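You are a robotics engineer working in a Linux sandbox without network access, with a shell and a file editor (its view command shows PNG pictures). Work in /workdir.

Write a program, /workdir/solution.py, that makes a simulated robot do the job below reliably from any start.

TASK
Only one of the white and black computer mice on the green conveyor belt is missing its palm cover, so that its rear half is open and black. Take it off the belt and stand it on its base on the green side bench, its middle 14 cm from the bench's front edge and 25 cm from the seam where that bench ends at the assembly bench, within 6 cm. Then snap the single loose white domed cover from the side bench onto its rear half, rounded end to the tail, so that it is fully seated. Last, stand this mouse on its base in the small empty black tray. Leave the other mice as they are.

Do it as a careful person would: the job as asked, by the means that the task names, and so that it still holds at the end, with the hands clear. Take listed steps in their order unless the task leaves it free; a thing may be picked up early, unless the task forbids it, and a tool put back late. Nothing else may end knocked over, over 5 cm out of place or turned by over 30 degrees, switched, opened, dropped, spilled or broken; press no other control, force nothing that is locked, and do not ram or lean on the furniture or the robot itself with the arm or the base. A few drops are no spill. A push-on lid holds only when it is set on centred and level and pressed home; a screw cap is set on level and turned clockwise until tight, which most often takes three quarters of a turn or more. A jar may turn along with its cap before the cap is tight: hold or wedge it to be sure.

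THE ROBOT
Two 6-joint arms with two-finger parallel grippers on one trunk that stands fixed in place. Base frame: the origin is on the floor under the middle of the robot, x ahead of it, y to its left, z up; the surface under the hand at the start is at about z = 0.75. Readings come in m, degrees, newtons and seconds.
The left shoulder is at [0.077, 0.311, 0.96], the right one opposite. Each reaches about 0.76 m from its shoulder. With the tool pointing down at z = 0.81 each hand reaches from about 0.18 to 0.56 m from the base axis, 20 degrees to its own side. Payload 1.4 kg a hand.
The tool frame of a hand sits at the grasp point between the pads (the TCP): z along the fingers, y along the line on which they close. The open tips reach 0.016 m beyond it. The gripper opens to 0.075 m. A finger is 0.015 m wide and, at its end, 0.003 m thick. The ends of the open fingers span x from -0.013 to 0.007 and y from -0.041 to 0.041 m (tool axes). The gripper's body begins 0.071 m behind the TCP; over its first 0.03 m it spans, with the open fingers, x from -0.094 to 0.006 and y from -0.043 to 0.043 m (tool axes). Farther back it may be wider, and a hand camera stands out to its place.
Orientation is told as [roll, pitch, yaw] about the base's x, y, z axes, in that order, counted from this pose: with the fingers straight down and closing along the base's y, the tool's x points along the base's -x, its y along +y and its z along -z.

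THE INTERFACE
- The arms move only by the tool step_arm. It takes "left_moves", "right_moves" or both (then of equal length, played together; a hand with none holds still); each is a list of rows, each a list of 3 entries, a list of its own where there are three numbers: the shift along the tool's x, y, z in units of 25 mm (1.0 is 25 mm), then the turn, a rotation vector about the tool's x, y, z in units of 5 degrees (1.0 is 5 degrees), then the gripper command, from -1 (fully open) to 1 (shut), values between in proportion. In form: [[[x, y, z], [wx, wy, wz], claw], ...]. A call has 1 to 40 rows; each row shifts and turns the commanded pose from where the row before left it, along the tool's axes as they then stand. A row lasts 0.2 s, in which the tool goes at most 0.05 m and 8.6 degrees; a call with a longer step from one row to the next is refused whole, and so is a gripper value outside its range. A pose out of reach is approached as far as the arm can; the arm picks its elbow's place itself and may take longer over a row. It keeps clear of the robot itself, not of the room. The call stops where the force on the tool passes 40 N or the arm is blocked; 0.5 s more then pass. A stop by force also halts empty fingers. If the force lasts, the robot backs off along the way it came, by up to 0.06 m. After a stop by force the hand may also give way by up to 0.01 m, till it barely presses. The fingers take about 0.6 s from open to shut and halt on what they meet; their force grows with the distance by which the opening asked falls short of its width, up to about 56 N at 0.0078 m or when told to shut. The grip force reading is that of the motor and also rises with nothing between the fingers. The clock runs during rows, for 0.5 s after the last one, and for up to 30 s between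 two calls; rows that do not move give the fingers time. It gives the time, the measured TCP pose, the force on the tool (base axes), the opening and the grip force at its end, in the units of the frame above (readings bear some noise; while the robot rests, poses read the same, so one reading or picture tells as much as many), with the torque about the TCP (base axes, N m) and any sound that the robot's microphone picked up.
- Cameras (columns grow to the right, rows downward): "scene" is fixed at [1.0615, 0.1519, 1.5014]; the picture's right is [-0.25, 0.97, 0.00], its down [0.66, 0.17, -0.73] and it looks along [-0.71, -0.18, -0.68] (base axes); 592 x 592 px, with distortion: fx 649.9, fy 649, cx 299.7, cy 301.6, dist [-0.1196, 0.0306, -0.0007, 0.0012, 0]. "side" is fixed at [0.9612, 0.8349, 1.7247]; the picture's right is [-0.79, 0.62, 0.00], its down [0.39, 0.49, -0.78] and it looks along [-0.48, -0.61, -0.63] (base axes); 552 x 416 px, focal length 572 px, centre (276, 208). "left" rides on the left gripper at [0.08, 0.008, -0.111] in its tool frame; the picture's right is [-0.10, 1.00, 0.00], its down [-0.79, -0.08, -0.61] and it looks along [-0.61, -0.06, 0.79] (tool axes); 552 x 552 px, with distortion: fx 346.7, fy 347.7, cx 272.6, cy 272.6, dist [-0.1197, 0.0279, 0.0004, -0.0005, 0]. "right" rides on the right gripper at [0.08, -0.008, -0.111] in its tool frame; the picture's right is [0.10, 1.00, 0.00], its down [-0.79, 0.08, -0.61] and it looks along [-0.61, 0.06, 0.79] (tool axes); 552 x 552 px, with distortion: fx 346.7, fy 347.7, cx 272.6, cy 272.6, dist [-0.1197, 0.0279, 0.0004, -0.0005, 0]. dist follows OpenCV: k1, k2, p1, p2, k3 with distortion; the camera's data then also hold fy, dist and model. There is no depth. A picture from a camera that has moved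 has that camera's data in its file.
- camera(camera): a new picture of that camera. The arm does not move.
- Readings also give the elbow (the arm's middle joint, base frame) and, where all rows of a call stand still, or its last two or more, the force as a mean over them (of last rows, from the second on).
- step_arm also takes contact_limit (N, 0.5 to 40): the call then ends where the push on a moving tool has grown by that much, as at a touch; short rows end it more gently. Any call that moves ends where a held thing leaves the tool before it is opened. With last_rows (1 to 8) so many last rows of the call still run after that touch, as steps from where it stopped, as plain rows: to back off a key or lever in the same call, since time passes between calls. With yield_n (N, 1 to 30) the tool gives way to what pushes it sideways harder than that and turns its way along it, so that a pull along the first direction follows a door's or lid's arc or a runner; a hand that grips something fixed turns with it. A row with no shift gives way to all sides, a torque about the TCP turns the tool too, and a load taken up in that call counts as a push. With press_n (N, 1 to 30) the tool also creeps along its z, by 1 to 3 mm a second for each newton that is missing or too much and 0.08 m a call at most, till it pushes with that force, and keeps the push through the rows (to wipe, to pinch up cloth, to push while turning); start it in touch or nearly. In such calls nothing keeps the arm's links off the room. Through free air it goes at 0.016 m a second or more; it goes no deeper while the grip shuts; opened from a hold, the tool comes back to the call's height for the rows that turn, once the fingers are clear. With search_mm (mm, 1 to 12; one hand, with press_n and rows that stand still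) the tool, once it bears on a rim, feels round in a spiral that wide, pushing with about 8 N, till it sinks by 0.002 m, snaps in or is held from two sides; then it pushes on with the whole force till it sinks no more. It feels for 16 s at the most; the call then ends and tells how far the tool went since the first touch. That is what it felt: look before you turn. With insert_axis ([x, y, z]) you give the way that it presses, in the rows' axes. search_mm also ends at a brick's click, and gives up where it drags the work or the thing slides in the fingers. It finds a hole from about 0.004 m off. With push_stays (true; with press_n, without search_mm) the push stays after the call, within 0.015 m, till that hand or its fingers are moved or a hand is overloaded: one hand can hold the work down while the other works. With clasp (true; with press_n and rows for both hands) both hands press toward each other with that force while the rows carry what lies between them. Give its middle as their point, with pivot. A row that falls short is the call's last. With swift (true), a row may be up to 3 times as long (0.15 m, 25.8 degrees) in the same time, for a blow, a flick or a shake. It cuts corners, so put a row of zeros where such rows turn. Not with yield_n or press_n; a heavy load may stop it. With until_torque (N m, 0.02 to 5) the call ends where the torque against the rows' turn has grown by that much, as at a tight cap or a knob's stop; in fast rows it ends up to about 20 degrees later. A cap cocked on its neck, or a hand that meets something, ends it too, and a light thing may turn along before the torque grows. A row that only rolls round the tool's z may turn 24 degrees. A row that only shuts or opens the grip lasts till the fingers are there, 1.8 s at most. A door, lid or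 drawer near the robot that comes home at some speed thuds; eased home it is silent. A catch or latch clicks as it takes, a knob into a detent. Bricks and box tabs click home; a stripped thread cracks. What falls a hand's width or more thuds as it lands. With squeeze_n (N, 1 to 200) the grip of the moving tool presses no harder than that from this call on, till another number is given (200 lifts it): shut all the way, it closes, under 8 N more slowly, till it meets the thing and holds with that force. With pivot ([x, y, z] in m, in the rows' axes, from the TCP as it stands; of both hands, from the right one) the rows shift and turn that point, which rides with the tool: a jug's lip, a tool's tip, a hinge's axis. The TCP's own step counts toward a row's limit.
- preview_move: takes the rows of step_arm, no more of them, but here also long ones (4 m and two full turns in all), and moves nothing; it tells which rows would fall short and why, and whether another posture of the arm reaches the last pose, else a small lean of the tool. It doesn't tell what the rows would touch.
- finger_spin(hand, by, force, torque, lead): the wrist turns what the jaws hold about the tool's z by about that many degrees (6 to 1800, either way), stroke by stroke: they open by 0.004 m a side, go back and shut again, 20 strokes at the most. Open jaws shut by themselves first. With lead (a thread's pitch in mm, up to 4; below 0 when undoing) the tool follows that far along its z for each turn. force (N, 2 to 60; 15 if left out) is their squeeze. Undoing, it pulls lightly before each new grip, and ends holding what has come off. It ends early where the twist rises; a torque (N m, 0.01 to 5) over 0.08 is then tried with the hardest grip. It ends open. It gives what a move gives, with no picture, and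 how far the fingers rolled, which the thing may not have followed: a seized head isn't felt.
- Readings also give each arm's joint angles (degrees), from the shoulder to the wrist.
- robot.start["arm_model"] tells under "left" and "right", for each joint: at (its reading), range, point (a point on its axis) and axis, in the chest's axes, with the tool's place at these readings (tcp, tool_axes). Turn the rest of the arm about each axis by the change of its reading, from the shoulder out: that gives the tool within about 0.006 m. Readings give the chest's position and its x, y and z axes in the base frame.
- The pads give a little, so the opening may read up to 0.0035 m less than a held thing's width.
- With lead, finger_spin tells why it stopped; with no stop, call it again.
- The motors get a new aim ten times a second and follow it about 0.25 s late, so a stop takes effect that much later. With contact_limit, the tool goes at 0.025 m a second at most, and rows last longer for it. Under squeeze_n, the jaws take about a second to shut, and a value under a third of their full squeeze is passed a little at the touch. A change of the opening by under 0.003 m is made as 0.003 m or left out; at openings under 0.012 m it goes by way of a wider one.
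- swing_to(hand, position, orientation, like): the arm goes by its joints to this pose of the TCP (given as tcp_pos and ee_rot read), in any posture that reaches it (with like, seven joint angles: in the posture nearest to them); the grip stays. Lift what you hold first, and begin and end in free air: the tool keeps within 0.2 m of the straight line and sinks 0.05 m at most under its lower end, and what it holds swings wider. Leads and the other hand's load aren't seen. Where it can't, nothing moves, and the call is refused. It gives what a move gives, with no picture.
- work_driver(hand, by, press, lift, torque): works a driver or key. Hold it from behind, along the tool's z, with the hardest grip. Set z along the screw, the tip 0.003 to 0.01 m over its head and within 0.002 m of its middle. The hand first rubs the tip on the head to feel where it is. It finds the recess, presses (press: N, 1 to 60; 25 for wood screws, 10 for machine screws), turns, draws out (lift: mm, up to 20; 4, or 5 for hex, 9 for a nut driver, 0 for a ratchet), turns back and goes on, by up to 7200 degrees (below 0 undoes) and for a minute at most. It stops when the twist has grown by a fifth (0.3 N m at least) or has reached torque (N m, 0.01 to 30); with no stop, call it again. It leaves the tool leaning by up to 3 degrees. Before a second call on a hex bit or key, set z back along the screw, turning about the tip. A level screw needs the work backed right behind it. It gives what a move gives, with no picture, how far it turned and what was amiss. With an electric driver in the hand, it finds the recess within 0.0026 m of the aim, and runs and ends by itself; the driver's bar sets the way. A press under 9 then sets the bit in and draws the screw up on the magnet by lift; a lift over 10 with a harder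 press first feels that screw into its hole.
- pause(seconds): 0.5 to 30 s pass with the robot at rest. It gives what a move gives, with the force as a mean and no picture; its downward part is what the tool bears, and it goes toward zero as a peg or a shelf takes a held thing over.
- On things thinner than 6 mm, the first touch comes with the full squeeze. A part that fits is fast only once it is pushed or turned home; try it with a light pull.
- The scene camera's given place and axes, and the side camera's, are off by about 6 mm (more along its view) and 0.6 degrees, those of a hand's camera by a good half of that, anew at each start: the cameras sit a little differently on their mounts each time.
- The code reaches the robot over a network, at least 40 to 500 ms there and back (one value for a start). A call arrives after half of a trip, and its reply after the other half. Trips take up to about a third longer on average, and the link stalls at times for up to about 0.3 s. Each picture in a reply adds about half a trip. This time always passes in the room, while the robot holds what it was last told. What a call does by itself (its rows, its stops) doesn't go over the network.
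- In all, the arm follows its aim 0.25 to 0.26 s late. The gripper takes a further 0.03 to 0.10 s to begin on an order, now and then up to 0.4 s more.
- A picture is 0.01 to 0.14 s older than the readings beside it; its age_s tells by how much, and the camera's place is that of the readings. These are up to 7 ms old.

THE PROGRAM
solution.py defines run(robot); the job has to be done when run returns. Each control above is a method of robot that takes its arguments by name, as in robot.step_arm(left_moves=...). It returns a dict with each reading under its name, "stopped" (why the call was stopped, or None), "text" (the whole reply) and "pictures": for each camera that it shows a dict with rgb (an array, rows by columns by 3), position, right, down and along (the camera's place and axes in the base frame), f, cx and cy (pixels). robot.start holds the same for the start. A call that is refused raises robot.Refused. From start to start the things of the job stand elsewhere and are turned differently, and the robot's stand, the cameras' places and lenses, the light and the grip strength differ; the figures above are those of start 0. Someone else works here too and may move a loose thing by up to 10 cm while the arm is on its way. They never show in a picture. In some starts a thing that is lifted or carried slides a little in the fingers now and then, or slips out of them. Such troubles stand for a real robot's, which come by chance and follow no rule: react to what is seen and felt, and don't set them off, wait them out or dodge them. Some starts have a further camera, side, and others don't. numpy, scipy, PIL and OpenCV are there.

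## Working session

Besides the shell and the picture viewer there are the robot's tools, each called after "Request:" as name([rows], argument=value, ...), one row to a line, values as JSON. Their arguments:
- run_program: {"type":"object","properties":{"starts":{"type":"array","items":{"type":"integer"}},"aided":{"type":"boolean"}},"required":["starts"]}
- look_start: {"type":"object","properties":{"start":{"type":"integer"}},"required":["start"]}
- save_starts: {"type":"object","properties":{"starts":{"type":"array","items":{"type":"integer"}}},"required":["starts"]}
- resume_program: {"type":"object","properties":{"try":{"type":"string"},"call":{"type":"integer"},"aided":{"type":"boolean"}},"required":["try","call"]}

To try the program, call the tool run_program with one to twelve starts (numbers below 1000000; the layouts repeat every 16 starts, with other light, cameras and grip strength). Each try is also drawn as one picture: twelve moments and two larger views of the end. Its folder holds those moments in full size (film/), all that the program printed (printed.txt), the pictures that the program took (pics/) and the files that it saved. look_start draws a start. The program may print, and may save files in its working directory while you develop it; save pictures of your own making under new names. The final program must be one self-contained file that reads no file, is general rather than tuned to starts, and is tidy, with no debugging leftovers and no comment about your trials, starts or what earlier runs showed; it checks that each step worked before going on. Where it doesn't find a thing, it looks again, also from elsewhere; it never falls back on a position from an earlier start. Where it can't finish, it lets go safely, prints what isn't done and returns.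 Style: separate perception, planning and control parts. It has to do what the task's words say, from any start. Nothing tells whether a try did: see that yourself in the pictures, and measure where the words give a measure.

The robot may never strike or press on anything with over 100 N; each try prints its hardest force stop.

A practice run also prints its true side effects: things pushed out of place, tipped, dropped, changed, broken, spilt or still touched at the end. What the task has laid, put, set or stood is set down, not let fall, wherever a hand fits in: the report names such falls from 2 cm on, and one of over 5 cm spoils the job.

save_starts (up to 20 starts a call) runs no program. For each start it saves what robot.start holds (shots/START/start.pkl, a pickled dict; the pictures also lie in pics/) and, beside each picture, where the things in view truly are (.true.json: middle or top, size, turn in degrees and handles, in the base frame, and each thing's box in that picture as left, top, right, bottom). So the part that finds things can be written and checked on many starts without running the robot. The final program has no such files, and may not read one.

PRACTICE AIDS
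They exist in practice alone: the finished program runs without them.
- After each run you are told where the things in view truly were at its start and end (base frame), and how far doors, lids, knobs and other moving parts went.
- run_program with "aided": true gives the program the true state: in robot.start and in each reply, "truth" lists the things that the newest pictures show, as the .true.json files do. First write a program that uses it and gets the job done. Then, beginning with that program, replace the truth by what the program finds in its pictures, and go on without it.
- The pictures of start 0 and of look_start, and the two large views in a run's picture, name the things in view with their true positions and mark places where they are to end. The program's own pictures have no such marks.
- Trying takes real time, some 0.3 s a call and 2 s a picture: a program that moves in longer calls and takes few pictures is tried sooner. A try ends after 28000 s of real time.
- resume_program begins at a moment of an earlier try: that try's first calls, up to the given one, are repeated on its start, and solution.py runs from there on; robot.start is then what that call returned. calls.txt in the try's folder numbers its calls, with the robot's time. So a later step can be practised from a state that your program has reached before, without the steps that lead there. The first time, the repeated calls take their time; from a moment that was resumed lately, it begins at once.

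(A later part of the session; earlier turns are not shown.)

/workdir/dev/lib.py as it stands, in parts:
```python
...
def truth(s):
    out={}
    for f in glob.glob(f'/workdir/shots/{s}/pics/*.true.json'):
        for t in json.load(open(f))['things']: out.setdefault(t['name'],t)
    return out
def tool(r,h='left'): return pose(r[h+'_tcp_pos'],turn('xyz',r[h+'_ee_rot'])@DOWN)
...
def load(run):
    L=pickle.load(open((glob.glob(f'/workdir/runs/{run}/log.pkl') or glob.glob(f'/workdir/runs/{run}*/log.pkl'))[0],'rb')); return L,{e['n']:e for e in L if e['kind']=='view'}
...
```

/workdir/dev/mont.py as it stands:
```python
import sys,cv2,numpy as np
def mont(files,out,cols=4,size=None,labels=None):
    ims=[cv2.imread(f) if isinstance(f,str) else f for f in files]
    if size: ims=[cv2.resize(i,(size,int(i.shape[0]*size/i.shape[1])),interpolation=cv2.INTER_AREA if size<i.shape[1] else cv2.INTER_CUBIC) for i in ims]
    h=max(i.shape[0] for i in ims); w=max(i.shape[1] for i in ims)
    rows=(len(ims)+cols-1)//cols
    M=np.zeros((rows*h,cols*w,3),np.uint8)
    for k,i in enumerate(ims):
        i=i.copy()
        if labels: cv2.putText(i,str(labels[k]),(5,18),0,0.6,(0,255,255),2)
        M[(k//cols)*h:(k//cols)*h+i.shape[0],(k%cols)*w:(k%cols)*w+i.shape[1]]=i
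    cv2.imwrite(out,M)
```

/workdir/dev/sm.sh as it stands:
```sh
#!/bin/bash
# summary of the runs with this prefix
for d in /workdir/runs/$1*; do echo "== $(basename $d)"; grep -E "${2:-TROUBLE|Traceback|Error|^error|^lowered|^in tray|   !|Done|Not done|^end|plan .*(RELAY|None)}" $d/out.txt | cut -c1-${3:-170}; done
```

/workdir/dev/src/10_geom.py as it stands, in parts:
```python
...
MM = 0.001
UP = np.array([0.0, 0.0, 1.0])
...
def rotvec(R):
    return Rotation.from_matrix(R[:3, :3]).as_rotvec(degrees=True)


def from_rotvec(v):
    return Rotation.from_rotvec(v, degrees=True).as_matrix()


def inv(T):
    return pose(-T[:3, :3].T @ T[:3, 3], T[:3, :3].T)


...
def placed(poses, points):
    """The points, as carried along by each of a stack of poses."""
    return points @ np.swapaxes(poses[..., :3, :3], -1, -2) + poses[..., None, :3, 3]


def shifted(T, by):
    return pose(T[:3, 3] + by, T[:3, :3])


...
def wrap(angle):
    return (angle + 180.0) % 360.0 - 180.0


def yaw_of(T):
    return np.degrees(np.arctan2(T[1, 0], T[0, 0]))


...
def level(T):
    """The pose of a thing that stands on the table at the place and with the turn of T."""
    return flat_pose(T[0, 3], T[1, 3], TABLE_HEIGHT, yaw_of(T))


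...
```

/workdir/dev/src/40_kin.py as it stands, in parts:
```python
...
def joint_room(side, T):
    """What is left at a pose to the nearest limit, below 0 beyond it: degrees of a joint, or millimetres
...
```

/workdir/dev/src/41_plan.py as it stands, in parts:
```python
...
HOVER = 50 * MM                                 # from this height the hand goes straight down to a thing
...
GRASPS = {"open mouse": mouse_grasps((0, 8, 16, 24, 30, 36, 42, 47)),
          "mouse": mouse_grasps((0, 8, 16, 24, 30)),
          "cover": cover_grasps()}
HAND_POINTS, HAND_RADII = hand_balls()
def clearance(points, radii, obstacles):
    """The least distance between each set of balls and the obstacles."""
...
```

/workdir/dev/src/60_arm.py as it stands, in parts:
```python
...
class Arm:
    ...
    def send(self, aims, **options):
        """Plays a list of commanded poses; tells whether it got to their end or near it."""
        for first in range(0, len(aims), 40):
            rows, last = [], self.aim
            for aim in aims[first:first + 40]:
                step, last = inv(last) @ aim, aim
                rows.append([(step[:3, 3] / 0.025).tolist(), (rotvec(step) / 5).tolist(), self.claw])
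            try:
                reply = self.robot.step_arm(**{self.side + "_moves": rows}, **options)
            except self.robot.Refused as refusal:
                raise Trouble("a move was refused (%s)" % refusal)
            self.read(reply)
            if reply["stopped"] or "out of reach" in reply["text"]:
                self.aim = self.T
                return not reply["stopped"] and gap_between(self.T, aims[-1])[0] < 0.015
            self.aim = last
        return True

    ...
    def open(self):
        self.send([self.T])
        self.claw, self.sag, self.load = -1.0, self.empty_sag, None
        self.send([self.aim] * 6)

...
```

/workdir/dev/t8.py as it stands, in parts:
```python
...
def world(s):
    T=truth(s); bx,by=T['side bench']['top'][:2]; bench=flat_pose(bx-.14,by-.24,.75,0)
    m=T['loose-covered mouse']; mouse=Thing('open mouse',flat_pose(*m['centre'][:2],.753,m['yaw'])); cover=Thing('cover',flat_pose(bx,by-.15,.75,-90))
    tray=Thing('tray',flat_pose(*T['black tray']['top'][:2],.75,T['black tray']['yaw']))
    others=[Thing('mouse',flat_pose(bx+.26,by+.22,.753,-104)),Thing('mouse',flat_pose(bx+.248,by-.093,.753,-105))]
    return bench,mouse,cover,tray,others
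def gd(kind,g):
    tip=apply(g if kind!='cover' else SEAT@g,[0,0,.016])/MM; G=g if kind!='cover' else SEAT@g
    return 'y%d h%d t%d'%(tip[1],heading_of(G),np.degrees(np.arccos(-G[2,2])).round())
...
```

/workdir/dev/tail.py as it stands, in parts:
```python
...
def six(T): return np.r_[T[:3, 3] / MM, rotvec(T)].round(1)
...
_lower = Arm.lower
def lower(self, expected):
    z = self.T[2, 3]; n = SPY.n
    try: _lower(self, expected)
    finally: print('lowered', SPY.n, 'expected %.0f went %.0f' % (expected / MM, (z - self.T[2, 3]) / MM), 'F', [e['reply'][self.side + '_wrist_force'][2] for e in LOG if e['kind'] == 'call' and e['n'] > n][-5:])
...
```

Request:
run_program(starts=[17,30,31,32,7,9,11,12,13])

```text
start 17: the program ran to its end; ended at 262 s after 145 calls; force stops 0; side effects: none; picture: runs/021_start17/film.png
truly, at the start (base frame, m): loose-covered mouse middle [0.527, 0.21, 0.772], turned -153.0 degrees; side bench top [0.29, 0.13, 0.75], turned -90.0 degrees; black tray top [0.233, -0.307, 0.754], turned 3.0 degrees; bag of light guides middle [0.305, 0.55, 0.798], turned -90.0 degrees; white palm cover middle [0.29, -0.02, 0.762], turned -90.0 degrees; left mouse button middle [0.504, 0.689, 0.78], turned to -0.0 degrees (shut 0.0, open 1.0); scroll wheel middle [0.5, 0.709, 0.777], turned to -0.0 degrees (shut 0.0, open 360.0); yellow speed button middle [0.524, 0.703, 0.787], slid to -0.0 (shut 0.0, open 0.001); right mouse button middle [0.524, 0.368, 0.78], turned to -0.0 degrees (shut 0.0, open 1.0); right mouse button middle [0.512, 0.724, 0.78], turned to -0.0 degrees (shut 0.0, open 1.0); scroll wheel middle [0.516, 0.35, 0.777], turned to -0.0 degrees (shut 0.0, open 360.0); finished mouse middle [0.534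, 0.7, 0.772], turned -104.0 degrees; yellow speed button middle [0.541, 0.35, 0.787], slid to -0.0 (shut 0.0, open 0.001); left mouse button middle [0.524, 0.332, 0.78], turned to -0.0 degrees (shut 0.0, open 1.0); black parts tray middle [0.233, -0.307, 0.76], turned 3.0 degrees; finished mouse middle [0.551, 0.35, 0.772], turned -90.0 degrees
truly, at the end (base frame, m): loose-covered mouse middle [0.232, -0.308, 0.773], turned -155.0 degrees; side bench top [0.29, 0.13, 0.75], turned -90.0 degrees; black tray top [0.233, -0.307, 0.754], turned 3.0 degrees; bag of light guides middle [0.305, 0.55, 0.798], turned -90.0 degrees; white palm cover middle [0.248, -0.343, 0.778], turned -156.0 degrees; frosted light guide middle [0.236, -0.318, 0.782], turned -155.0 degrees; yellow speed button middle [0.228, -0.299, 0.788], slid to -0.0 (shut 0.0, open 0.001); yellow thumb button middle [0.199, -0.309, 0.776], slid to -0.0 (shut 0.0, open 0.001); left mouse button middle [0.204, -0.292, 0.781], turned to -0.0 degrees (shut 0.0, open 1.0); black parts tray middle [0.233, -0.307, 0.76], turned 3.0 degrees; right mouse button middle [0.237, -0.276, 0.781], turned to -0.0 degrees (shut 0.0, open 1.0); scroll wheel middle [0.218, -0.277, 0.778], turned to 0.0 degrees (shut 0.0, open 360.0); right mouse button middle [0.524, 0.368, 0.78], turned to -0.0 degrees (shut 0.0, open 1.0); scroll wheel middle [0.516, 0.35, 0.777], turned to -0.0 degrees (shut 0.0, open 360.0); left mouse button middle [0.524, 0.332, 0.78], turned to -0.0 degrees (shut 0.0, open 1.0); yellow speed button middle [0.541, 0.35, 0.787], slid to -0.0 (shut 0.0, open 0.001)
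truly, parts that move: left mouse button turns from 0 (shut) to 1 (open) degrees: -0 at the start, -0 to -0 on the way, -0 at the end; scroll wheel turns from 0 (shut) to 360 (open) degrees: -0 at the start, -0 to -0 on the way, -0 at the end; yellow speed button slides from 0 (shut) to 1 (open) mm: -0 at the start, -0 to -0 on the way, -0 at the end; right mouse button turns from 0 (shut) to 1 (open) degrees: -0 at the start, -0 to -0 on the way, -0 at the end; right mouse button turns from 0 (shut) to 1 (open) degrees: -0 at the start, -0 to -0 on the way, -0 at the end; scroll wheel turns from 0 (shut) to 360 (open) degrees: -0 at the start, -0 to -0 on the way, -0 at the end; left mouse button turns from 0 (shut) to 1 (open) degrees: -0 at the start, -0 to -0 on the way, -0 at the end; right mouse button turns from 0 (shut) to 1 (open) degrees: -0 at the start, -0 to -0 on the way, -0 at the end
Done.
end 145 t=261

start 30: the program ran to its end; ended at 256 s after 161 calls; force stops 0; side effects: none; picture: runs/021_start30/film.png
truly, at the start (base frame, m): loose-covered mouse middle [0.714, 0.155, 0.772], turned -119.0 degrees; side bench top [0.34, 0.08, 0.75], turned -90.0 degrees; black tray top [0.38, -0.287, 0.754], turned -72.0 degrees; white palm cover middle [0.34, -0.07, 0.762], turned -90.0 degrees; black parts tray middle [0.38, -0.287, 0.76], turned -72.0 degrees; frosted light guide middle [0.515, -0.215, 0.757], turned -81.0 degrees; frosted light guide middle [0.53, -0.238, 0.759], turned 0.0 degrees; frosted light guide middle [0.543, -0.225, 0.752], turned -157.0 degrees; frosted light guide middle [0.545, -0.239, 0.758], turned -134.0 degrees; frosted light guide middle [0.548, -0.251, 0.76], turned -110.0 degrees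; frosted light guide middle [0.555, -0.264, 0.77], turned -180.0 degrees; frosted light guide middle [0.556, -0.268, 0.761], turned -111.0 degrees; frosted light guide middle [0.57, -0.252, 0.767], turned 52.0 degrees; left mouse button middle [0.558, -0.024, 0.78], turned to -0.0 degrees (shut 0.0, open 1.0); frosted light guide middle [0.562, -0.274, 0.754], turned -131.0 degrees; yellow thumb button middle [0.568, -0.04, 0.775], slid to -0.0 (shut 0.0, open 0.001)
truly, at the end (base frame, m): loose-covered mouse middle [0.38, -0.288, 0.773], turned 108.0 degrees; side bench top [0.34, 0.08, 0.75], turned -90.0 degrees; black tray top [0.38, -0.287, 0.754], turned -72.0 degrees; bag of light guides middle [0.355, 0.5, 0.798], turned -90.0 degrees; white palm cover middle [0.343, -0.299, 0.778], turned 108.0 degrees; frosted light guide middle [0.37, -0.291, 0.782], turned 108.0 degrees; yellow speed button middle [0.389, -0.285, 0.788], slid to -0.0 (shut 0.0, open 0.001); right mouse button middle [0.411, -0.297, 0.781], turned to -0.0 degrees (shut 0.0, open 1.0); black parts tray middle [0.38, -0.287, 0.76], turned -72.0 degrees; scroll wheel middle [0.413, -0.277, 0.778], turned to 0.0 degrees (shut 0.0, open 360.0); left mouse button middle [0.4, -0.262, 0.781], turned to -0.0 degrees (shut 0.0, open 1.0); yellow thumb button middle [0.383, -0.254, 0.776], slid to -0.0 (shut 0.0, open 0.001); left mouse button middle [0.554, 0.639, 0.78], turned to -0.0 degrees (shut 0.0, open 1.0); right mouse button middle [0.574, 0.318, 0.78], turned to -0.0 degrees (shut 0.0, open 1.0); frosted light guide middle [0.53, -0.238, 0.759], turned 0.0 degrees; scroll wheel middle [0.566, 0.3, 0.777], turned to -0.0 degrees (shut 0.0, open 360.0)
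truly, parts that move: left mouse button turns from 0 (shut) to 1 (open) degrees: -0 at the start, -0 to -0 on the way, -0 at the end; yellow thumb button slides from 0 (shut) to 1 (open) mm: -0 at the start, -0 to -0 on the way, -0 at the end; left mouse button turns from 0 (shut) to 1 (open) degrees: -0 at the start, -0 to -0 on the way, -0 at the end; left mouse button turns from 0 (shut) to 1 (open) degrees: -0 at the start, -0 to -0 on the way, -0 at the end; right mouse button turns from 0 (shut) to 1 (open) degrees: -0 at the start, -0 to -0 on the way, -0 at the end; scroll wheel turns from 0 (shut) to 360 (open) degrees: -0 at the start, -0 to -0 on the way, 0 at the end; right mouse button turns from 0 (shut) to 1 (open) degrees: -0 at the start, -0 to -0 on the way, -0 at the end; left mouse button turns from 0 (shut) to 1 (open) degrees: -0 at the start, -0 to -0 on the way, -0 at the end
Done.
end 161 t=255

start 31: the program ran to its end; ended at 257 s after 159 calls; force stops 0; side effects: none; picture: runs/021_start31/film.png
truly, at the start (base frame, m): loose-covered mouse middle [0.645, 0.188, 0.772], turned -130.0 degrees; side bench top [0.34, 0.13, 0.75], turned -90.0 degrees; black tray top [0.352, -0.268, 0.754], turned 120.0 degrees; bag of light guides middle [0.355, 0.55, 0.798], turned -90.0 degrees; white palm cover middle [0.34, -0.02, 0.762], turned -90.0 degrees; black parts tray middle [0.352, -0.268, 0.76], turned 120.0 degrees; frosted light guide middle [0.515, -0.165, 0.757], turned -81.0 degrees; frosted light guide middle [0.53, -0.188, 0.759], turned 0.0 degrees; frosted light guide middle [0.545, -0.189, 0.758], turned -134.0 degrees; frosted light guide middle [0.543, -0.175, 0.752], turned -157.0 degrees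; frosted light guide middle [0.548, -0.201, 0.76], turned -110.0 degrees; frosted light guide middle [0.555, -0.214, 0.77], turned -180.0 degrees; frosted light guide middle [0.556, -0.218, 0.761], turned -111.0 degrees; frosted light guide middle [0.57, -0.202, 0.767], turned 52.0 degrees; frosted light guide middle [0.562, -0.224, 0.754], turned -131.0 degrees; frosted light guide middle [0.57, -0.225, 0.762], turned -8.0 degrees
truly, at the end (base frame, m): loose-covered mouse middle [0.357, -0.267, 0.773], turned 127.0 degrees; side bench top [0.34, 0.13, 0.75], turned -90.0 degrees; black tray top [0.352, -0.268, 0.754], turned 120.0 degrees; bag of light guides middle [0.355, 0.55, 0.798], turned -90.0 degrees; white palm cover middle [0.326, -0.29, 0.778], turned 127.0 degrees; frosted light guide middle [0.349, -0.273, 0.782], turned 127.0 degrees; yellow speed button middle [0.365, -0.261, 0.788], slid to -0.0 (shut 0.0, open 0.001); right mouse button middle [0.389, -0.265, 0.781], turned to -0.0 degrees (shut 0.0, open 1.0); black parts tray middle [0.352, -0.268, 0.76], turned 120.0 degrees; yellow thumb button middle [0.348, -0.235, 0.776], slid to -0.0 (shut 0.0, open 0.001); left mouse button middle [0.367, -0.236, 0.781], turned to -0.0 degrees (shut 0.0, open 1.0); scroll wheel middle [0.385, -0.246, 0.778], turned to 0.0 degrees (shut 0.0, open 360.0); right mouse button middle [0.574, 0.368, 0.78], turned to -0.0 degrees (shut 0.0, open 1.0); scroll wheel middle [0.566, 0.35, 0.777], turned to -0.0 degrees (shut 0.0, open 360.0); left mouse button middle [0.574, 0.332, 0.78], turned to -0.0 degrees (shut 0.0, open 1.0); yellow speed button middle [0.591, 0.35, 0.787], slid to -0.0 (shut 0.0, open 0.001)
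truly, parts that move: right mouse button turns from 0 (shut) to 1 (open) degrees: -0 at the start, -0 to -0 on the way, -0 at the end; scroll wheel turns from 0 (shut) to 360 (open) degrees: -0 at the start, -0 to -0 on the way, 0 at the end; left mouse button turns from 0 (shut) to 1 (open) degrees: -0 at the start, -0 to -0 on the way, -0 at the end; yellow speed button slides from 0 (shut) to 1 (open) mm: -0 at the start, -0 to -0 on the way, -0 at the end; yellow thumb button slides from 0 (shut) to 1 (open) mm: -0 at the start, -0 to -0 on the way, -0 at the end; scroll wheel turns from 0 (shut) to 360 (open) degrees: -0 at the start, -0 to -0 on the way, -0 at the end; left mouse button turns from 0 (shut) to 1 (open) degrees: -0 at the start, -0 to -0 on the way, -0 at the end; left mouse button turns from 0 (shut) to 1 (open) degrees: -0 at the start, -0 to -0 on the way, -0 at the end
Done.
end 159 t=257

start 32: the program ran to its end; ended at 301 s after 157 calls; force stops 0; side effects: none; picture: runs/021_start32/film.png
truly, at the start (base frame, m): loose-covered mouse middle [0.583, 0.174, 0.772], turned 64.0 degrees; side bench top [0.34, 0.08, 0.75], turned -90.0 degrees; black tray top [0.318, -0.278, 0.754], turned 28.0 degrees; white palm cover middle [0.34, -0.07, 0.762], turned -90.0 degrees; bag of light guides middle [0.355, 0.501, 0.798], turned -90.0 degrees; black parts tray middle [0.318, -0.278, 0.76], turned 28.0 degrees; frosted light guide middle [0.515, -0.215, 0.757], turned -81.0 degrees; frosted light guide middle [0.53, -0.238, 0.759], turned 0.0 degrees; frosted light guide middle [0.543, -0.225, 0.752], turned -157.0 degrees; left mouse button middle [0.558, -0.024, 0.78], turned to -0.0 degrees (shut 0.0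, open 1.0); frosted light guide middle [0.545, -0.239, 0.758], turned -134.0 degrees; yellow thumb button middle [0.568, -0.04, 0.775], slid to -0.0 (shut 0.0, open 0.001); frosted light guide middle [0.548, -0.251, 0.76], turned -110.0 degrees; scroll wheel middle [0.555, -0.004, 0.777], turned to -0.0 degrees (shut 0.0, open 360.0); frosted light guide middle [0.555, -0.264, 0.77], turned -179.0 degrees; frosted light guide middle [0.556, -0.268, 0.761], turned -111.0 degrees
truly, at the end (base frame, m): loose-covered mouse middle [0.316, -0.278, 0.773], turned 20.0 degrees; side bench top [0.34, 0.08, 0.75], turned -90.0 degrees; black tray top [0.318, -0.278, 0.754], turned 28.0 degrees; bag of light guides middle [0.355, 0.501, 0.798], turned -90.0 degrees; right mouse button middle [0.308, -0.309, 0.781], turned to -0.0 degrees (shut 0.0, open 1.0); scroll wheel middle [0.328, -0.31, 0.778], turned to -0.0 degrees (shut 0.0, open 360.0); yellow speed button middle [0.319, -0.287, 0.788], slid to -0.0 (shut 0.0, open 0.001); left mouse button middle [0.342, -0.296, 0.781], turned to -0.0 degrees (shut 0.0, open 1.0); frosted light guide middle [0.313, -0.268, 0.782], turned 20.0 degrees; yellow thumb button middle [0.349, -0.279, 0.776], slid to -0.0 (shut 0.0, open 0.001); black parts tray middle [0.318, -0.278, 0.76], turned 28.0 degrees; white palm cover middle [0.303, -0.241, 0.778], turned 20.0 degrees; right mouse button middle [0.574, 0.318, 0.78], turned to -0.0 degrees (shut 0.0, open 1.0); scroll wheel middle [0.566, 0.3, 0.777], turned to -0.0 degrees (shut 0.0, open 360.0); frosted light guide middle [0.53, -0.238, 0.759], turned 0.0 degrees; frosted light guide middle [0.556, -0.268, 0.761], turned -111.0 degrees
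truly, parts that move: left mouse button turns from 0 (shut) to 1 (open) degrees: -0 at the start, -0 to -0 on the way, -0 at the end; yellow thumb button slides from 0 (shut) to 1 (open) mm: -0 at the start, -0 to -0 on the way, -0 at the end; scroll wheel turns from 0 (shut) to 360 (open) degrees: -0 at the start, -0 to -0 on the way, -0 at the end; right mouse button turns from 0 (shut) to 1 (open) degrees: -0 at the start, -0 to -0 on the way, -0 at the end; yellow speed button slides from 0 (shut) to 1 (open) mm: -0 at the start, -0 to -0 on the way, -0 at the end; left mouse button turns from 0 (shut) to 1 (open) degrees: -0 at the start, -0 to -0 on the way, -0 at the end; left mouse button turns from 0 (shut) to 1 (open) degrees: -0 at the start, -0 to -0 on the way, -0 at the end; right mouse button turns from 0 (shut) to 1 (open) degrees: -0 at the start, -0 to -0 on the way, -0 at the end
Done.
end 157 t=300

start 7: the program ran to its end; ended at 263 s after 151 calls; force stops 0; side effects: none; picture: runs/021_start7/film.png
truly, at the start (base frame, m): loose-covered mouse middle [0.625, 0.195, 0.772], turned 99.0 degrees; side bench top [0.34, 0.08, 0.75], turned -90.0 degrees; black tray top [0.289, -0.324, 0.754], turned 54.0 degrees; white palm cover middle [0.34, -0.07, 0.762], turned -90.0 degrees; bag of light guides middle [0.355, 0.5, 0.798], turned -90.0 degrees; black parts tray middle [0.289, -0.324, 0.76], turned 54.0 degrees; frosted light guide middle [0.515, -0.215, 0.757], turned -81.0 degrees; frosted light guide middle [0.53, -0.238, 0.759], turned 0.0 degrees; frosted light guide middle [0.543, -0.225, 0.752], turned -157.0 degrees; left mouse button middle [0.558, -0.024, 0.78], turned to -0.0 degrees (shut 0.0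, open 1.0); frosted light guide middle [0.545, -0.239, 0.758], turned -134.0 degrees; yellow thumb button middle [0.568, -0.04, 0.775], slid to -0.0 (shut 0.0, open 0.001); frosted light guide middle [0.548, -0.251, 0.76], turned -110.0 degrees; scroll wheel middle [0.555, -0.004, 0.777], turned to -0.0 degrees (shut 0.0, open 360.0); frosted light guide middle [0.555, -0.264, 0.77], turned -180.0 degrees; yellow speed button middle [0.579, -0.011, 0.787], slid to -0.0 (shut 0.0, open 0.001)
truly, at the end (base frame, m): loose-covered mouse middle [0.287, -0.324, 0.773], turned 61.0 degrees; side bench top [0.34, 0.08, 0.75], turned -90.0 degrees; black tray top [0.289, -0.324, 0.754], turned 54.0 degrees; bag of light guides middle [0.355, 0.5, 0.798], turned -90.0 degrees; right mouse button middle [0.302, -0.353, 0.781], turned to -0.0 degrees (shut 0.0, open 1.0); yellow speed button middle [0.296, -0.329, 0.788], slid to -0.0 (shut 0.0, open 0.001); scroll wheel middle [0.317, -0.341, 0.778], turned to -0.0 degrees (shut 0.0, open 360.0); frosted light guide middle [0.278, -0.319, 0.782], turned 61.0 degrees; left mouse button middle [0.319, -0.321, 0.781], turned to -0.0 degrees (shut 0.0, open 1.0); white palm cover middle [0.253, -0.306, 0.778], turned 63.0 degrees; yellow thumb button middle [0.313, -0.303, 0.776], slid to -0.0 (shut 0.0, open 0.001); black parts tray middle [0.289, -0.324, 0.76], turned 54.0 degrees; left mouse button middle [0.554, 0.639, 0.78], turned to -0.0 degrees (shut 0.0, open 1.0); scroll wheel middle [0.55, 0.659, 0.777], turned to -0.0 degrees (shut 0.0, open 360.0); right mouse button middle [0.574, 0.318, 0.78], turned to -0.0 degrees (shut 0.0, open 1.0); yellow speed button middle [0.574, 0.653, 0.787], slid to -0.0 (shut 0.0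, open 0.001)
truly, parts that move: left mouse button turns from 0 (shut) to 1 (open) degrees: -0 at the start, -0 to -0 on the way, -0 at the end; yellow thumb button slides from 0 (shut) to 1 (open) mm: -0 at the start, -0 to -0 on the way, -0 at the end; scroll wheel turns from 0 (shut) to 360 (open) degrees: -0 at the start, -0 to -0 on the way, -0 at the end; yellow speed button slides from 0 (shut) to 1 (open) mm: -0 at the start, -0 to -0 on the way, -0 at the end; left mouse button turns from 0 (shut) to 1 (open) degrees: -0 at the start, -0 to -0 on the way, -0 at the end; left mouse button turns from 0 (shut) to 1 (open) degrees: -0 at the start, -0 to -0 on the way, -0 at the end; scroll wheel turns from 0 (shut) to 360 (open) degrees: -0 at the start, -0 to -0 on the way, -0 at the end; right mouse button turns from 0 (shut) to 1 (open) degrees: -0 at the start, -0 to -0 on the way, -0 at the end
Done.
end 151 t=262

start 9: the program ran to its end; ended at 298 s after 166 calls; force stops 0; side effects: none; picture: runs/021_start9/film.png
truly, at the start (base frame, m): loose-covered mouse middle [0.63, 0.243, 0.772], turned -82.0 degrees; side bench top [0.34, 0.13, 0.75], turned -90.0 degrees; black tray top [0.361, -0.317, 0.754], turned 162.0 degrees; bag of light guides middle [0.355, 0.551, 0.798], turned -90.0 degrees; white palm cover middle [0.34, -0.02, 0.762], turned -90.0 degrees; frosted light guide middle [0.515, -0.165, 0.757], turned -81.0 degrees; black parts tray middle [0.361, -0.317, 0.76], turned 162.0 degrees; frosted light guide middle [0.53, -0.188, 0.759], turned 0.0 degrees; frosted light guide middle [0.543, -0.175, 0.752], turned -157.0 degrees; frosted light guide middle [0.545, -0.189, 0.758], turned -134.0 degrees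; frosted light guide middle [0.548, -0.201, 0.76], turned -110.0 degrees; left mouse button middle [0.558, 0.026, 0.78], turned to -0.0 degrees (shut 0.0, open 1.0); frosted light guide middle [0.555, -0.214, 0.77], turned -179.0 degrees; yellow thumb button middle [0.568, 0.01, 0.775], slid to -0.0 (shut 0.0, open 0.001); frosted light guide middle [0.556, -0.218, 0.761], turned -111.0 degrees; scroll wheel middle [0.555, 0.046, 0.777], turned to -0.0 degrees (shut 0.0, open 360.0)
truly, at the end (base frame, m): loose-covered mouse middle [0.36, -0.312, 0.773], turned -26.0 degrees; side bench top [0.34, 0.13, 0.75], turned -90.0 degrees; black tray top [0.361, -0.317, 0.754], turned 162.0 degrees; bag of light guides middle [0.355, 0.551, 0.798], turned -90.0 degrees; scroll wheel middle [0.345, -0.343, 0.778], turned to -0.0 degrees (shut 0.0, open 360.0); right mouse button middle [0.332, -0.328, 0.781], turned to -0.0 degrees (shut 0.0, open 1.0); left mouse button middle [0.365, -0.344, 0.781], turned to -0.0 degrees (shut 0.0, open 1.0); yellow speed button middle [0.356, -0.32, 0.788], slid to -0.0 (shut 0.0, open 0.001); yellow thumb button middle [0.382, -0.336, 0.776], slid to -0.0 (shut 0.0, open 0.001); frosted light guide middle [0.365, -0.302, 0.782], turned -26.0 degrees; black parts tray middle [0.361, -0.317, 0.76], turned 162.0 degrees; white palm cover middle [0.377, -0.277, 0.778], turned -27.0 degrees; right mouse button middle [0.574, 0.368, 0.78], turned to -0.0 degrees (shut 0.0, open 1.0); scroll wheel middle [0.566, 0.35, 0.777], turned to -0.0 degrees (shut 0.0, open 360.0); left mouse button middle [0.574, 0.332, 0.78], turned to -0.0 degrees (shut 0.0, open 1.0); yellow speed button middle [0.591, 0.35, 0.787], slid to -0.0 (shut 0.0, open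 0.001)
truly, parts that move: left mouse button turns from 0 (shut) to 1 (open) degrees: -0 at the start, -0 to -0 on the way, -0 at the end; yellow thumb button slides from 0 (shut) to 1 (open) mm: -0 at the start, -0 to -0 on the way, -0 at the end; scroll wheel turns from 0 (shut) to 360 (open) degrees: -0 at the start, -0 to -0 on the way, -0 at the end; right mouse button turns from 0 (shut) to 1 (open) degrees: -0 at the start, -0 to -0 on the way, -0 at the end; scroll wheel turns from 0 (shut) to 360 (open) degrees: -0 at the start, -0 to -0 on the way, -0 at the end; left mouse button turns from 0 (shut) to 1 (open) degrees: -0 at the start, -0 to -0 on the way, -0 at the end; yellow speed button slides from 0 (shut) to 1 (open) mm: -0 at the start, -0 to -0 on the way, -0 at the end; left mouse button turns from 0 (shut) to 1 (open) degrees: -0 at the start, -0 to -0 on the way, -0 at the end
Done.
end 166 t=297

start 11: the program ran to its end; ended at 268 s after 165 calls; force stops 0; side effects: none; picture: runs/021_start11/film.png
truly, at the start (base frame, m): loose-covered mouse middle [0.582, 0.157, 0.772], turned -99.0 degrees; side bench top [0.34, 0.13, 0.75], turned -90.0 degrees; black tray top [0.316, -0.187, 0.754], turned 36.0 degrees; bag of light guides middle [0.355, 0.551, 0.798], turned -90.0 degrees; white palm cover middle [0.34, -0.02, 0.762], turned -90.0 degrees; black parts tray middle [0.316, -0.187, 0.76], turned 36.0 degrees; right mouse button middle [0.574, 0.368, 0.78], turned to -0.0 degrees (shut 0.0, open 1.0); scroll wheel middle [0.566, 0.35, 0.777], turned to -0.0 degrees (shut 0.0, open 360.0); yellow speed button middle [0.591, 0.35, 0.787], slid to -0.0 (shut 0.0, open 0.001); frosted light guide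 middle [0.515, -0.165, 0.757], turned -81.0 degrees; left mouse button middle [0.574, 0.332, 0.78], turned to -0.0 degrees (shut 0.0, open 1.0); limp polythene of a slit bag middle [0.362, 0.86, 0.754], its own corners [[0.298, 0.916, 0.751], [0.311, 0.793, 0.759], [0.428, 0.814, 0.753], [0.414, 0.917, 0.75]], 93% lying open; finished mouse middle [0.6, 0.35, 0.772], turned -90.0 degrees; frosted light guide middle [0.53, -0.188, 0.759], turned 0.0 degrees; frosted light guide middle [0.611, 0.35, 0.781], turned -90.0 degrees; left mouse button middle [0.558, 0.026, 0.78], turned to -0.0 degrees (shut 0.0, open 1.0)
truly, at the end (base frame, m): loose-covered mouse middle [0.317, -0.189, 0.773], turned -136.0 degrees; side bench top [0.34, 0.13, 0.75], turned -90.0 degrees; black tray top [0.316, -0.187, 0.754], turned 36.0 degrees; bag of light guides middle [0.355, 0.551, 0.798], turned -90.0 degrees; white palm cover middle [0.344, -0.217, 0.778], turned -136.0 degrees; yellow thumb button middle [0.286, -0.201, 0.776], slid to -0.0 (shut 0.0, open 0.001); frosted light guide middle [0.324, -0.197, 0.782], turned -136.0 degrees; yellow speed button middle [0.31, -0.182, 0.788], slid to -0.0 (shut 0.0, open 0.001); left mouse button middle [0.285, -0.182, 0.781], turned to -0.0 degrees (shut 0.0, open 1.0); black parts tray middle [0.316, -0.187, 0.76], turned 36.0 degrees; scroll wheel middle [0.293, -0.164, 0.778], turned to 0.0 degrees (shut 0.0, open 360.0); right mouse button middle [0.312, -0.157, 0.781], turned to -0.0 degrees (shut 0.0, open 1.0); right mouse button middle [0.574, 0.368, 0.78], turned to -0.0 degrees (shut 0.0, open 1.0); scroll wheel middle [0.566, 0.35, 0.777], turned to -0.0 degrees (shut 0.0, open 360.0); left mouse button middle [0.574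, 0.332, 0.78], turned to -0.0 degrees (shut 0.0, open 1.0); yellow speed button middle [0.591, 0.35, 0.787], slid to -0.0 (shut 0.0, open 0.001)
truly, parts that move: right mouse button turns from 0 (shut) to 1 (open) degrees: -0 at the start, -0 to -0 on the way, -0 at the end; scroll wheel turns from 0 (shut) to 360 (open) degrees: -0 at the start, -0 to -0 on the way, 0 at the end; yellow speed button slides from 0 (shut) to 1 (open) mm: -0 at the start, -0 to -0 on the way, -0 at the end; left mouse button turns from 0 (shut) to 1 (open) degrees: -0 at the start, -0 to -0 on the way, -0 at the end; left mouse button turns from 0 (shut) to 1 (open) degrees: -0 at the start, -0 to -0 on the way, -0 at the end; yellow thumb button slides from 0 (shut) to 1 (open) mm: -0 at the start, -0 to -0 on the way, -0 at the end; left mouse button turns from 0 (shut) to 1 (open) degrees: -0 at the start, -0 to -0 on the way, -0 at the end; scroll wheel turns from 0 (shut) to 360 (open) degrees: -0 at the start, -0 to -0 on the way, -0 at the end
Done.
end 165 t=267

start 12: the program ran to its end; ended at 329 s after 175 calls; force stops 0; side effects: none; picture: runs/021_start12/film.png
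truly, at the start (base frame, m): loose-covered mouse middle [0.614, 0.251, 0.772], turned -90.0 degrees; side bench top [0.29, 0.18, 0.75], turned -90.0 degrees; black tray top [0.321, -0.15, 0.754], turned 156.0 degrees; black parts tray middle [0.321, -0.15, 0.76], turned 156.0 degrees; white palm cover middle [0.29, 0.03, 0.762], turned -90.0 degrees; frosted light guide middle [0.465, -0.115, 0.757], turned -81.0 degrees; frosted light guide middle [0.48, -0.138, 0.759], turned 0.0 degrees; frosted light guide middle [0.493, -0.125, 0.752], turned -157.0 degrees; frosted light guide middle [0.495, -0.139, 0.758], turned -134.0 degrees; frosted light guide middle [0.498, -0.151, 0.76], turned -110.0 degrees; frosted light guide middle [0.505, -0.164, 0.77], turned -180.0 degrees; frosted light guide middle [0.506, -0.168, 0.761], turned -111.0 degrees; frosted light guide middle [0.52, -0.152, 0.767], turned 52.0 degrees; frosted light guide middle [0.512, -0.174, 0.754], turned -131.0 degrees; frosted light guide middle [0.52, -0.175, 0.762], turned -8.0 degrees; left mouse button middle [0.524, 0.382, 0.78], turned to -0.0 degrees (shut 0.0, open 1.0)
truly, at the end (base frame, m): loose-covered mouse middle [0.32, -0.147, 0.773], turned -16.0 degrees; side bench top [0.29, 0.18, 0.75], turned -90.0 degrees; black tray top [0.321, -0.15, 0.754], turned 156.0 degrees; bag of light guides middle [0.305, 0.6, 0.798], turned -90.0 degrees; scroll wheel middle [0.516, 0.4, 0.777], turned to -0.0 degrees (shut 0.0, open 360.0); right mouse button middle [0.524, 0.418, 0.78], turned to -0.0 degrees (shut 0.0, open 1.0); left mouse button middle [0.524, 0.382, 0.78], turned to -0.0 degrees (shut 0.0, open 1.0); yellow speed button middle [0.541, 0.4, 0.787], slid to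 -0.0 (shut 0.0, open 0.001); yellow thumb button middle [0.538, 0.369, 0.775], slid to -0.0 (shut 0.0, open 0.001); finished mouse middle [0.551, 0.4, 0.772], turned -90.0 degrees; scroll wheel middle [0.31, -0.181, 0.778], turned to -0.0 degrees (shut 0.0, open 360.0); frosted light guide middle [0.561, 0.4, 0.781], turned -90.0 degrees; left mouse button middle [0.33, -0.178, 0.781], turned to -0.0 degrees (shut 0.0, open 1.0); right mouse button middle [0.295, -0.168, 0.781], turned to -0.0 degrees (shut 0.0, open 1.0); yellow speed button middle [0.317, -0.157, 0.788], slid to -0.0 (shut 0.0, open 0.001); yellow thumb button middle [0.346, -0.168, 0.776], slid to -0.0 (shut 0.0, open 0.001)
truly, parts that move: left mouse button turns from 0 (shut) to 1 (open) degrees: -0 at the start, -0 to -0 on the way, -0 at the end; scroll wheel turns from 0 (shut) to 360 (open) degrees: -0 at the start, -0 to -0 on the way, -0 at the end; right mouse button turns from 0 (shut) to 1 (open) degrees: -0 at the start, -0 to -0 on the way, -0 at the end; left mouse button turns from 0 (shut) to 1 (open) degrees: -0 at the start, -0 to -0 on the way, -0 at the end; yellow speed button slides from 0 (shut) to 1 (open) mm: -0 at the start, -0 to -0 on the way, -0 at the end; yellow thumb button slides from 0 (shut) to 1 (open) mm: -0 at the start, -0 to -0 on the way, -0 at the end; left mouse button turns from 0 (shut) to 1 (open) degrees: -0 at the start, -0 to -0 on the way, -0 at the end; right mouse button turns from 0 (shut) to 1 (open) degrees: -0 at the start, -0 to -0 on the way, -0 at the end
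Done.
end 175 t=328

start 13: the program ran to its end; ended at 255 s after 141 calls; force stops 0; side effects: none; picture: runs/021_start13/film.png
truly, at the start (base frame, m): loose-covered mouse middle [0.686, 0.186, 0.772], turned -125.0 degrees; side bench top [0.34, 0.08, 0.75], turned -90.0 degrees; black tray top [0.356, -0.279, 0.754], turned 98.0 degrees; black parts tray middle [0.356, -0.279, 0.76], turned 98.0 degrees; white palm cover middle [0.34, -0.07, 0.762], turned -90.0 degrees; bag of light guides middle [0.355, 0.5, 0.798], turned -90.0 degrees; frosted light guide middle [0.515, -0.215, 0.757], turned -81.0 degrees; frosted light guide middle [0.53, -0.238, 0.759], turned 0.0 degrees; frosted light guide middle [0.543, -0.225, 0.752], turned -157.0 degrees; frosted light guide middle [0.545, -0.239, 0.758], turned -134.0 degrees; frosted light guide middle [0.548, -0.251, 0.76], turned -110.0 degrees; frosted light guide middle [0.555, -0.264, 0.77], turned -180.0 degrees; frosted light guide middle [0.556, -0.268, 0.761], turned -111.0 degrees; frosted light guide middle [0.57, -0.252, 0.767], turned 52.0 degrees; frosted light guide middle [0.562, -0.274, 0.754], turned -131.0 degrees; frosted light guide middle [0.57, -0.275, 0.762], turned -8.0 degrees
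truly, at the end (base frame, m): loose-covered mouse middle [0.356, -0.278, 0.773], turned 97.0 degrees; side bench top [0.34, 0.08, 0.75], turned -90.0 degrees; black tray top [0.356, -0.279, 0.754], turned 98.0 degrees; bag of light guides middle [0.355, 0.5, 0.798], turned -90.0 degrees; white palm cover middle [0.317, -0.283, 0.778], turned 97.0 degrees; frosted light guide middle [0.345, -0.28, 0.782], turned 97.0 degrees; yellow speed button middle [0.365, -0.277, 0.788], slid to -0.0 (shut 0.0, open 0.001); right mouse button middle [0.384, -0.293, 0.781], turned to -0.0 degrees (shut 0.0, open 1.0); scroll wheel middle [0.39, -0.274, 0.778], turned to 0.0 degrees (shut 0.0, open 360.0); black parts tray middle [0.356, -0.279, 0.76], turned 98.0 degrees; left mouse button middle [0.38, -0.257, 0.781], turned to -0.0 degrees (shut 0.0, open 1.0); yellow thumb button middle [0.364, -0.246, 0.776], slid to -0.0 (shut 0.0, open 0.001); left mouse button middle [0.554, 0.639, 0.78], turned to -0.0 degrees (shut 0.0, open 1.0); yellow thumb button middle [0.564, 0.623, 0.775], slid to -0.0 (shut 0.0, open 0.001); right mouse button middle [0.574, 0.318, 0.78], turned to -0.0 degrees (shut 0.0, open 1.0); scroll wheel middle [0.566, 0.3, 0.777], turned to -0.0 degrees (shut 0.0, open 360.0)
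truly, parts that move: left mouse button turns from 0 (shut) to 1 (open) degrees: -0 at the start, -0 to -0 on the way, -0 at the end; yellow thumb button slides from 0 (shut) to 1 (open) mm: -0 at the start, -0 to -0 on the way, -0 at the end; right mouse button turns from 0 (shut) to 1 (open) degrees: -0 at the start, -0 to -0 on the way, -0 at the end; scroll wheel turns from 0 (shut) to 360 (open) degrees: -0 at the start, -0 to -0 on the way, 0 at the end; right mouse button turns from 0 (shut) to 1 (open) degrees: -0 at the start, -0 to -0 on the way, -0 at the end; left mouse button turns from 0 (shut) to 1 (open) degrees: -0 at the start, -0 to -0 on the way, -0 at the end; left mouse button turns from 0 (shut) to 1 (open) degrees: -0 at the start, -0 to -0 on the way, -0 at the end; scroll wheel turns from 0 (shut) to 360 (open) degrees: -0 at the start, -0 to -0 on the way, -0 at the end
Done.
end 141 t=254
```

```bash
cd /workdir/dev; ./sm.sh 021 "TROUBLE|Traceback|^error|^in tray|   !|plan .*(RELAY|None)" 110 | sed 's/step_arm//' | awk '{printf "%s%s", ($1=="=="?"\n":" | "), $0}' | sed 's/  */ /g'; echo; ./sm.sh 021 "^lowered" | awk '{printf "%s%s", ($1=="=="?"\n":" | "), $0}' | sed 's/  */ /g; s/lowered//g; s/expected//g'
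```

```text
== 021_start11 | error 88 [ 0.3 -0.4 0.9 -0. 0.4 0.4] True | ! 96 ['heard: snap'] | error 102 [ 0.2 0.1 -0.2 -0.1 0.5 0.2] True | in tray [ 0.2 1.8 4. -0.6 -0.5 -172.7] True
== 021_start12 | error 104 [-0.1 0.3 0.3 0.2 -0.1 -0.1] True | ! 112 ['heard: snap'] | error 120 [ 0.1 0.4 -0.6 -0. -0.3 -0.1] True | in tray [-1.5 2.7 1.4 -2.4 -0.5 7.9] True
== 021_start13 | plan 3 open mouse (689 183 750 h-34 l0) None | ! 30 ['heard: click'] | error 76 [ 0.1 -0.2 0.7 0.1 -0.1 -0.7] True | ! 83 ['heard: snap'] | error 89 [-0. 0.2 -0.6 -0.2 -0. -0.6] True | in tray [ -0.7 3.2 1.1 0.6 -1.5 179.9] True
== 021_start17 | error 80 [ 0.2 -0.3 1.2 0.3 0.1 -0.2] True | ! 88 ['heard: snap'] | error 94 [ 0.1 0.2 0.2 0.2 0. -0.2] True | in tray [ -4.1 3.9 7.1 0.9 1.3 -157.9] True
== 021_start30 | error 85 [-0.2 -0.2 1.1 0.1 -0.1 0.1] True | ! 97 ['heard: snap'] | error 103 [ 0.3 0. -0.2 -0. -0.2 -0.1] True | in tray [ 1.6 2.5 2.9 -0.3 -0.7 -179.8] True
== 021_start31 | error 84 [-0.1 -0.3 1.1 0.2 0. -0.2] True | ! 93 ['heard: snap'] | error 99 [ 0.1 0.1 -0.4 -0.1 0.1 -0.2] True | in tray [ 1.3 8.5 0.2 -0.3 1.8 -172.6] True
== 021_start32 | error 89 [ 0.1 -0.3 0.2 -0.2 -0.1 -0. ] True | ! 98 ['heard: snap'] | error 105 [ 0. 0.2 -1.2 -0.4 -0.3 -0.1] True | in tray [-1.4 -2.2 1.9 0.4 0.3 -7.8] True
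== 021_start7 | error 86 [-0.1 -0.5 0.7 -0.2 0.1 1.1] True | ! 94 ['heard: snap'] | error 100 [ 0.3 -0.1 -0.6 -0.4 -0.3 0.9] True | in tray [-0.4 0.9 2. -2.5 -0. 7.1] True
== 021_start9 | error 97 [ 0.4 0.4 0.1 0.3 0.1 -1. ] True | ! 104 ['heard: snap'] | error 110 [ 0.1 0.5 -1.3 -0.2 0.1 -0.8] True | in tray [-4.4 2.9 3.8 -1.4 -0. -8. ] True

== 021_start11 |  37  23 went 24 F [0.4, 1.2, 1.7, 2.6, 4.8] |  156  32 went 35 F [0.5, 0.7, -1.9, 3.2, 4.0]
== 021_start12 |  37  24 went 20 F [3.5, 2.9, 4.1, 5.6, 7.9] |  167  32 went 32 F [0.8, 1.9, 1.0, 2.7, 3.3]
== 021_start13 |  30  22 went 17 F [1.4, 0.9, 2.0, 3.5, 5.2] |  134  32 went 35 F [0.7, -0.1, 0.4, 2.4, 4.3]
== 021_start17 |  33  24 went 24 F [0.3, 1.6, 1.5, 2.7, 4.7] |  136  32 went 31 F [0.2, 1.4, 1.7, 2.6, 5.7]
== 021_start30 |  38  23 went 19 F [0.8, 1.7, 0.8, 2.7, 5.1] |  154  32 went 36 F [1.0, 0.3, 0.9, 2.6, 4.8]
== 021_start31 |  36  22 went 20 F [1.6, 1.6, 2.1, 4.3, 5.4] |  152  32 went 34 F [1.2, 0.4, 1.2, 1.8, 5.0]
== 021_start32 |  32  22 went 18 F [1.7, 1.1, 1.9, 4.1, 5.9] |  148  32 went 36 F [0.4, 0.8, 0.5, 1.2, 4.4]
== 021_start7 |  31  21 went 20 F [1.3, 1.8, 1.3, 3.0, 6.1] |  144  32 went 34 F [1.1, 0.4, -0.7, 1.0, 4.3]
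== 021_start9 |  40  24 went 28 F [0.8, 1.3, 0.1, 2.7, 4.0] |  157  32 went 34 F [2.1, -0.5, 1.8, 2.9, 6.4]
```

```bash
cd /workdir/dev; export OMP_NUM_THREADS=1 OPENBLAS_NUM_THREADS=1; grep -h "0.14 \[" /workdir/runs/02[01]*/out.txt | head; grep -E "plan" /workdir/runs/021_start13/out.txt | head -3; cat > t20.py <<'E'
from t8 import *
for s in (13,14,8,15,10):
    bench,mouse,cover,tray,others=world(s); obs=others+[cover,tray]
    print(s,six(mouse.T)[:2],wrap(yaw_of(mouse.T)+90))
    o=[]
    for c,g in GRASPS['open mouse']:
        T=mouse.T@g; r=joint_room('left',T); r2=joint_room('left',shifted(T,HOVER*UP))
        if r>-5: o.append('%s r%d/%d f%d'%(gd('mouse',g),r,r2,clearance(placed(T[None],HAND_POINTS),HAND_RADII,obs)[0]/MM))
    print('   ',' | '.join(o))
E
python t20.py
```

```text
    ? 119 tray 0.14 ['(296 -237 748 h119 l0)'] 0.9s
    ? 168 tray 0.14 ['(293 -233 748 h119 l0)'] 0.7s
    ? 98 open mouse 0.14 [] 1.2s
    ? 104 mouse 0.14 ['(318 174 763 h-94 l4)'] 2.4s
  plan 3 open mouse (689 183 750 h-34 l0) None
  plan 6 open mouse (692 181 766 h-35 l3) left y-38 h89 t30 -> (350 87 750 h-75 l0) z22  room 17
  plan 34 cover (347 -72 749 h-3 l0) left y24 h89 t0 -> (364 49 769 h-74 l8) z50  room 40
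13 [686. 186.] -35.0
    y-38 h89 t30 r11/4 f7 | y-36 h89 t36 r32/26 f0 | y-34 h89 t42 r44/42 f-14 | y-34 h89 t47 r52/50 f-25
14 [714. 155.] -29.0
    y-36 h89 t36 r7/2 f17 | y-34 h89 t42 r29/24 f9 | y-34 h89 t47 r42/40 f7
8 [695. 179.] -26.0
    y-38 h89 t30 r9/2 f13 | y-36 h89 t36 r32/26 f10 | y-34 h89 t42 r45/42 f2 | y-34 h89 t47 r53/51 f0
15 [645. 188.] -40.0
    y-45 h89 t16 r-3/-8 f41 | y-40 h89 t24 r26/18 f38 | y-38 h89 t30 r41/37 f34 | y32 h89 t36 r11/5 f45 | y-36 h89 t36 r51/48 f27 | y36 h89 t42 r29/24 f40 | y-34 h89 t42 r59/57 f22 | y-34 h89 t47 r61/61 f20
10 [697. 188.] -3.0
    y-38 h89 t30 r13/6 f16 | y-36 h89 t36 r36/30 f15 | y-34 h89 t42 r47/45 f14 | y-34 h89 t47 r56/54 f12
```

```bash
cd /workdir/dev; python - <<'E'
import glob,re
for f in sorted(glob.glob('/workdir/runs/02[01]*/out.txt')):
    o=[]
    for l in open(f):
        m=re.match(r"\s+\. (\d+) (.*?) \[('.*')\] \[(.*)\]",l)
        if m and m[3].count('/')==3:
            v=[float(x) for x in m[4].split()]
            if max(map(abs,v[:3]))>2.5 or max(map(abs,v[3:]))>2.5: o.append('%s %s %s'%(m[1],m[2],v))
    print(f.split('/')[-2],o)
E
```

```text
020_start16 []
020_start17 []
020_start22 []
020_start26 []
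020_start30 []
020_start31 []
021_start11 []
021_start12 ['26 open mouse [-0.7, 2.0, -3.7, 9.3, 1.7, -0.1]']
021_start13 []
021_start17 []
021_start30 []
021_start31 []
021_start32 ['21 open mouse [0.1, 0.5, 0.2, 3.0, 0.1, 0.1]']
021_start7 ['62 cover [-0.7, 0.9, -3.7, 0.8, 3.5, -0.5]']
021_start9 []
```

```bash
cd /workdir/dev; export OMP_NUM_THREADS=1 OPENBLAS_NUM_THREADS=1; cat > t21.py <<'E'
from lib import *
R=[]
for run in sorted(glob.glob('/workdir/runs/021*')):
    L,V=load(run.split('/')[-1]); s=int(run.split('start')[1]); o=[]
    for i,e in enumerate(L):
        if e['kind']=='find' and e['radius']==.045 and e['found'] and e['what']=='open mouse' and e['n']<12:
            T=e['found'][0]; tool=V[e['n']]['tool']
            sh=[x['n'] for x in L[i:] if x['kind']=='call' and 'squeeze_n' in x['kw']][0]
            F=[x for x in L[i:] if x['kind']=='track' and x['what']==e['what'] and x['n']<sh][-1]['T']
            E=from_rotvec(np.degrees(np.cross(T[:3,2],UP))); p=tool[:3,3]+E@(T[:3,3]-tool[:3,3])
            tr=np.array(truth(s)['loose-covered mouse']['centre'])-[0,0,.0195]
            print(s,'inspect-final',((T-F)[:3,3]/MM).round(),'corr-final',((p-F[:3,3])/MM).round(),'final-true',((F[:3,3]-tr)/MM).round(),'scene-true',((e['guess'][:3,3]-tr)/MM).round(),'lean',rotvec(T@inv(level(T)))[:2].round(1),rotvec(F@inv(level(F)))[:2].round(1),'yaw',round(wrap(yaw_of(T)-yaw_of(e['guess']))),round(wrap(yaw_of(F)-yaw_of(e['guess']))))
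E
python t21.py
```

```text
11 inspect-final [-3. -8. -1.] corr-final [-3. -0. -1.] final-true [1. 2. 3.] scene-true [-19. -11.  -3.] lean [-3.8 -0.1] [-3.8  0.1] yaw 2 1
12 inspect-final [6. 4. 2.] corr-final [-1.  0. -2.] final-true [ 1. -6.  6.] scene-true [ -3. -16.  -3.] lean [ 1.9 -3.5] [ 2.  -3.1] yaw -1 0
13 inspect-final [ 3. -1.  4.] corr-final [-3. -3. -1.] final-true [ 4. -4.  9.] scene-true [ 4. -2. -3.] lean [ 1.2 -3.4] [ 1.4 -3.1] yaw -1 -1
17 inspect-final [-4.  5. -0.] corr-final [2. 0. 1.] final-true [-1.  5.  1.] scene-true [ 10. -11.  -3.] lean [1.9 2.8] [1.9 2.8] yaw 1 1
30 inspect-final [ 3. -6. -0.] corr-final [ 1. -5. -3.] final-true [-2.  1.  7.] scene-true [-8.  6. -3.] lean [-0.5 -1.3] [-0.3 -0.5] yaw -1 -1
31 inspect-final [ 4. -2. -0.] corr-final [-3. -3. -4.] final-true [ 3. -3.  8.] scene-true [-19.   4.  -3.] lean [ 0.6 -3.3] [ 0.7 -3.1] yaw -2 -2
32 inspect-final [5. 6. 0.] corr-final [-1.  4. -2.] final-true [ 2. -4.  4.] scene-true [ 3.  5. -3.] lean [ 0.8 -3. ] [ 1.  -2.9] yaw 0 1
7 inspect-final [ 1. -3.  2.] corr-final [-2. -3. -1.] final-true [ 2. -1.  2.] scene-true [-3. -1. -3.] lean [-0.1 -1.5] [ 0.1 -1.6] yaw -1 0
9 inspect-final [-9.  2. -0.] corr-final [-0.  3.  5.] final-true [ 1. -1. -7.] scene-true [-13.  13.  -3.] lean [-0.5  4.1] [-0.5  4.8] yaw 3 2
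```

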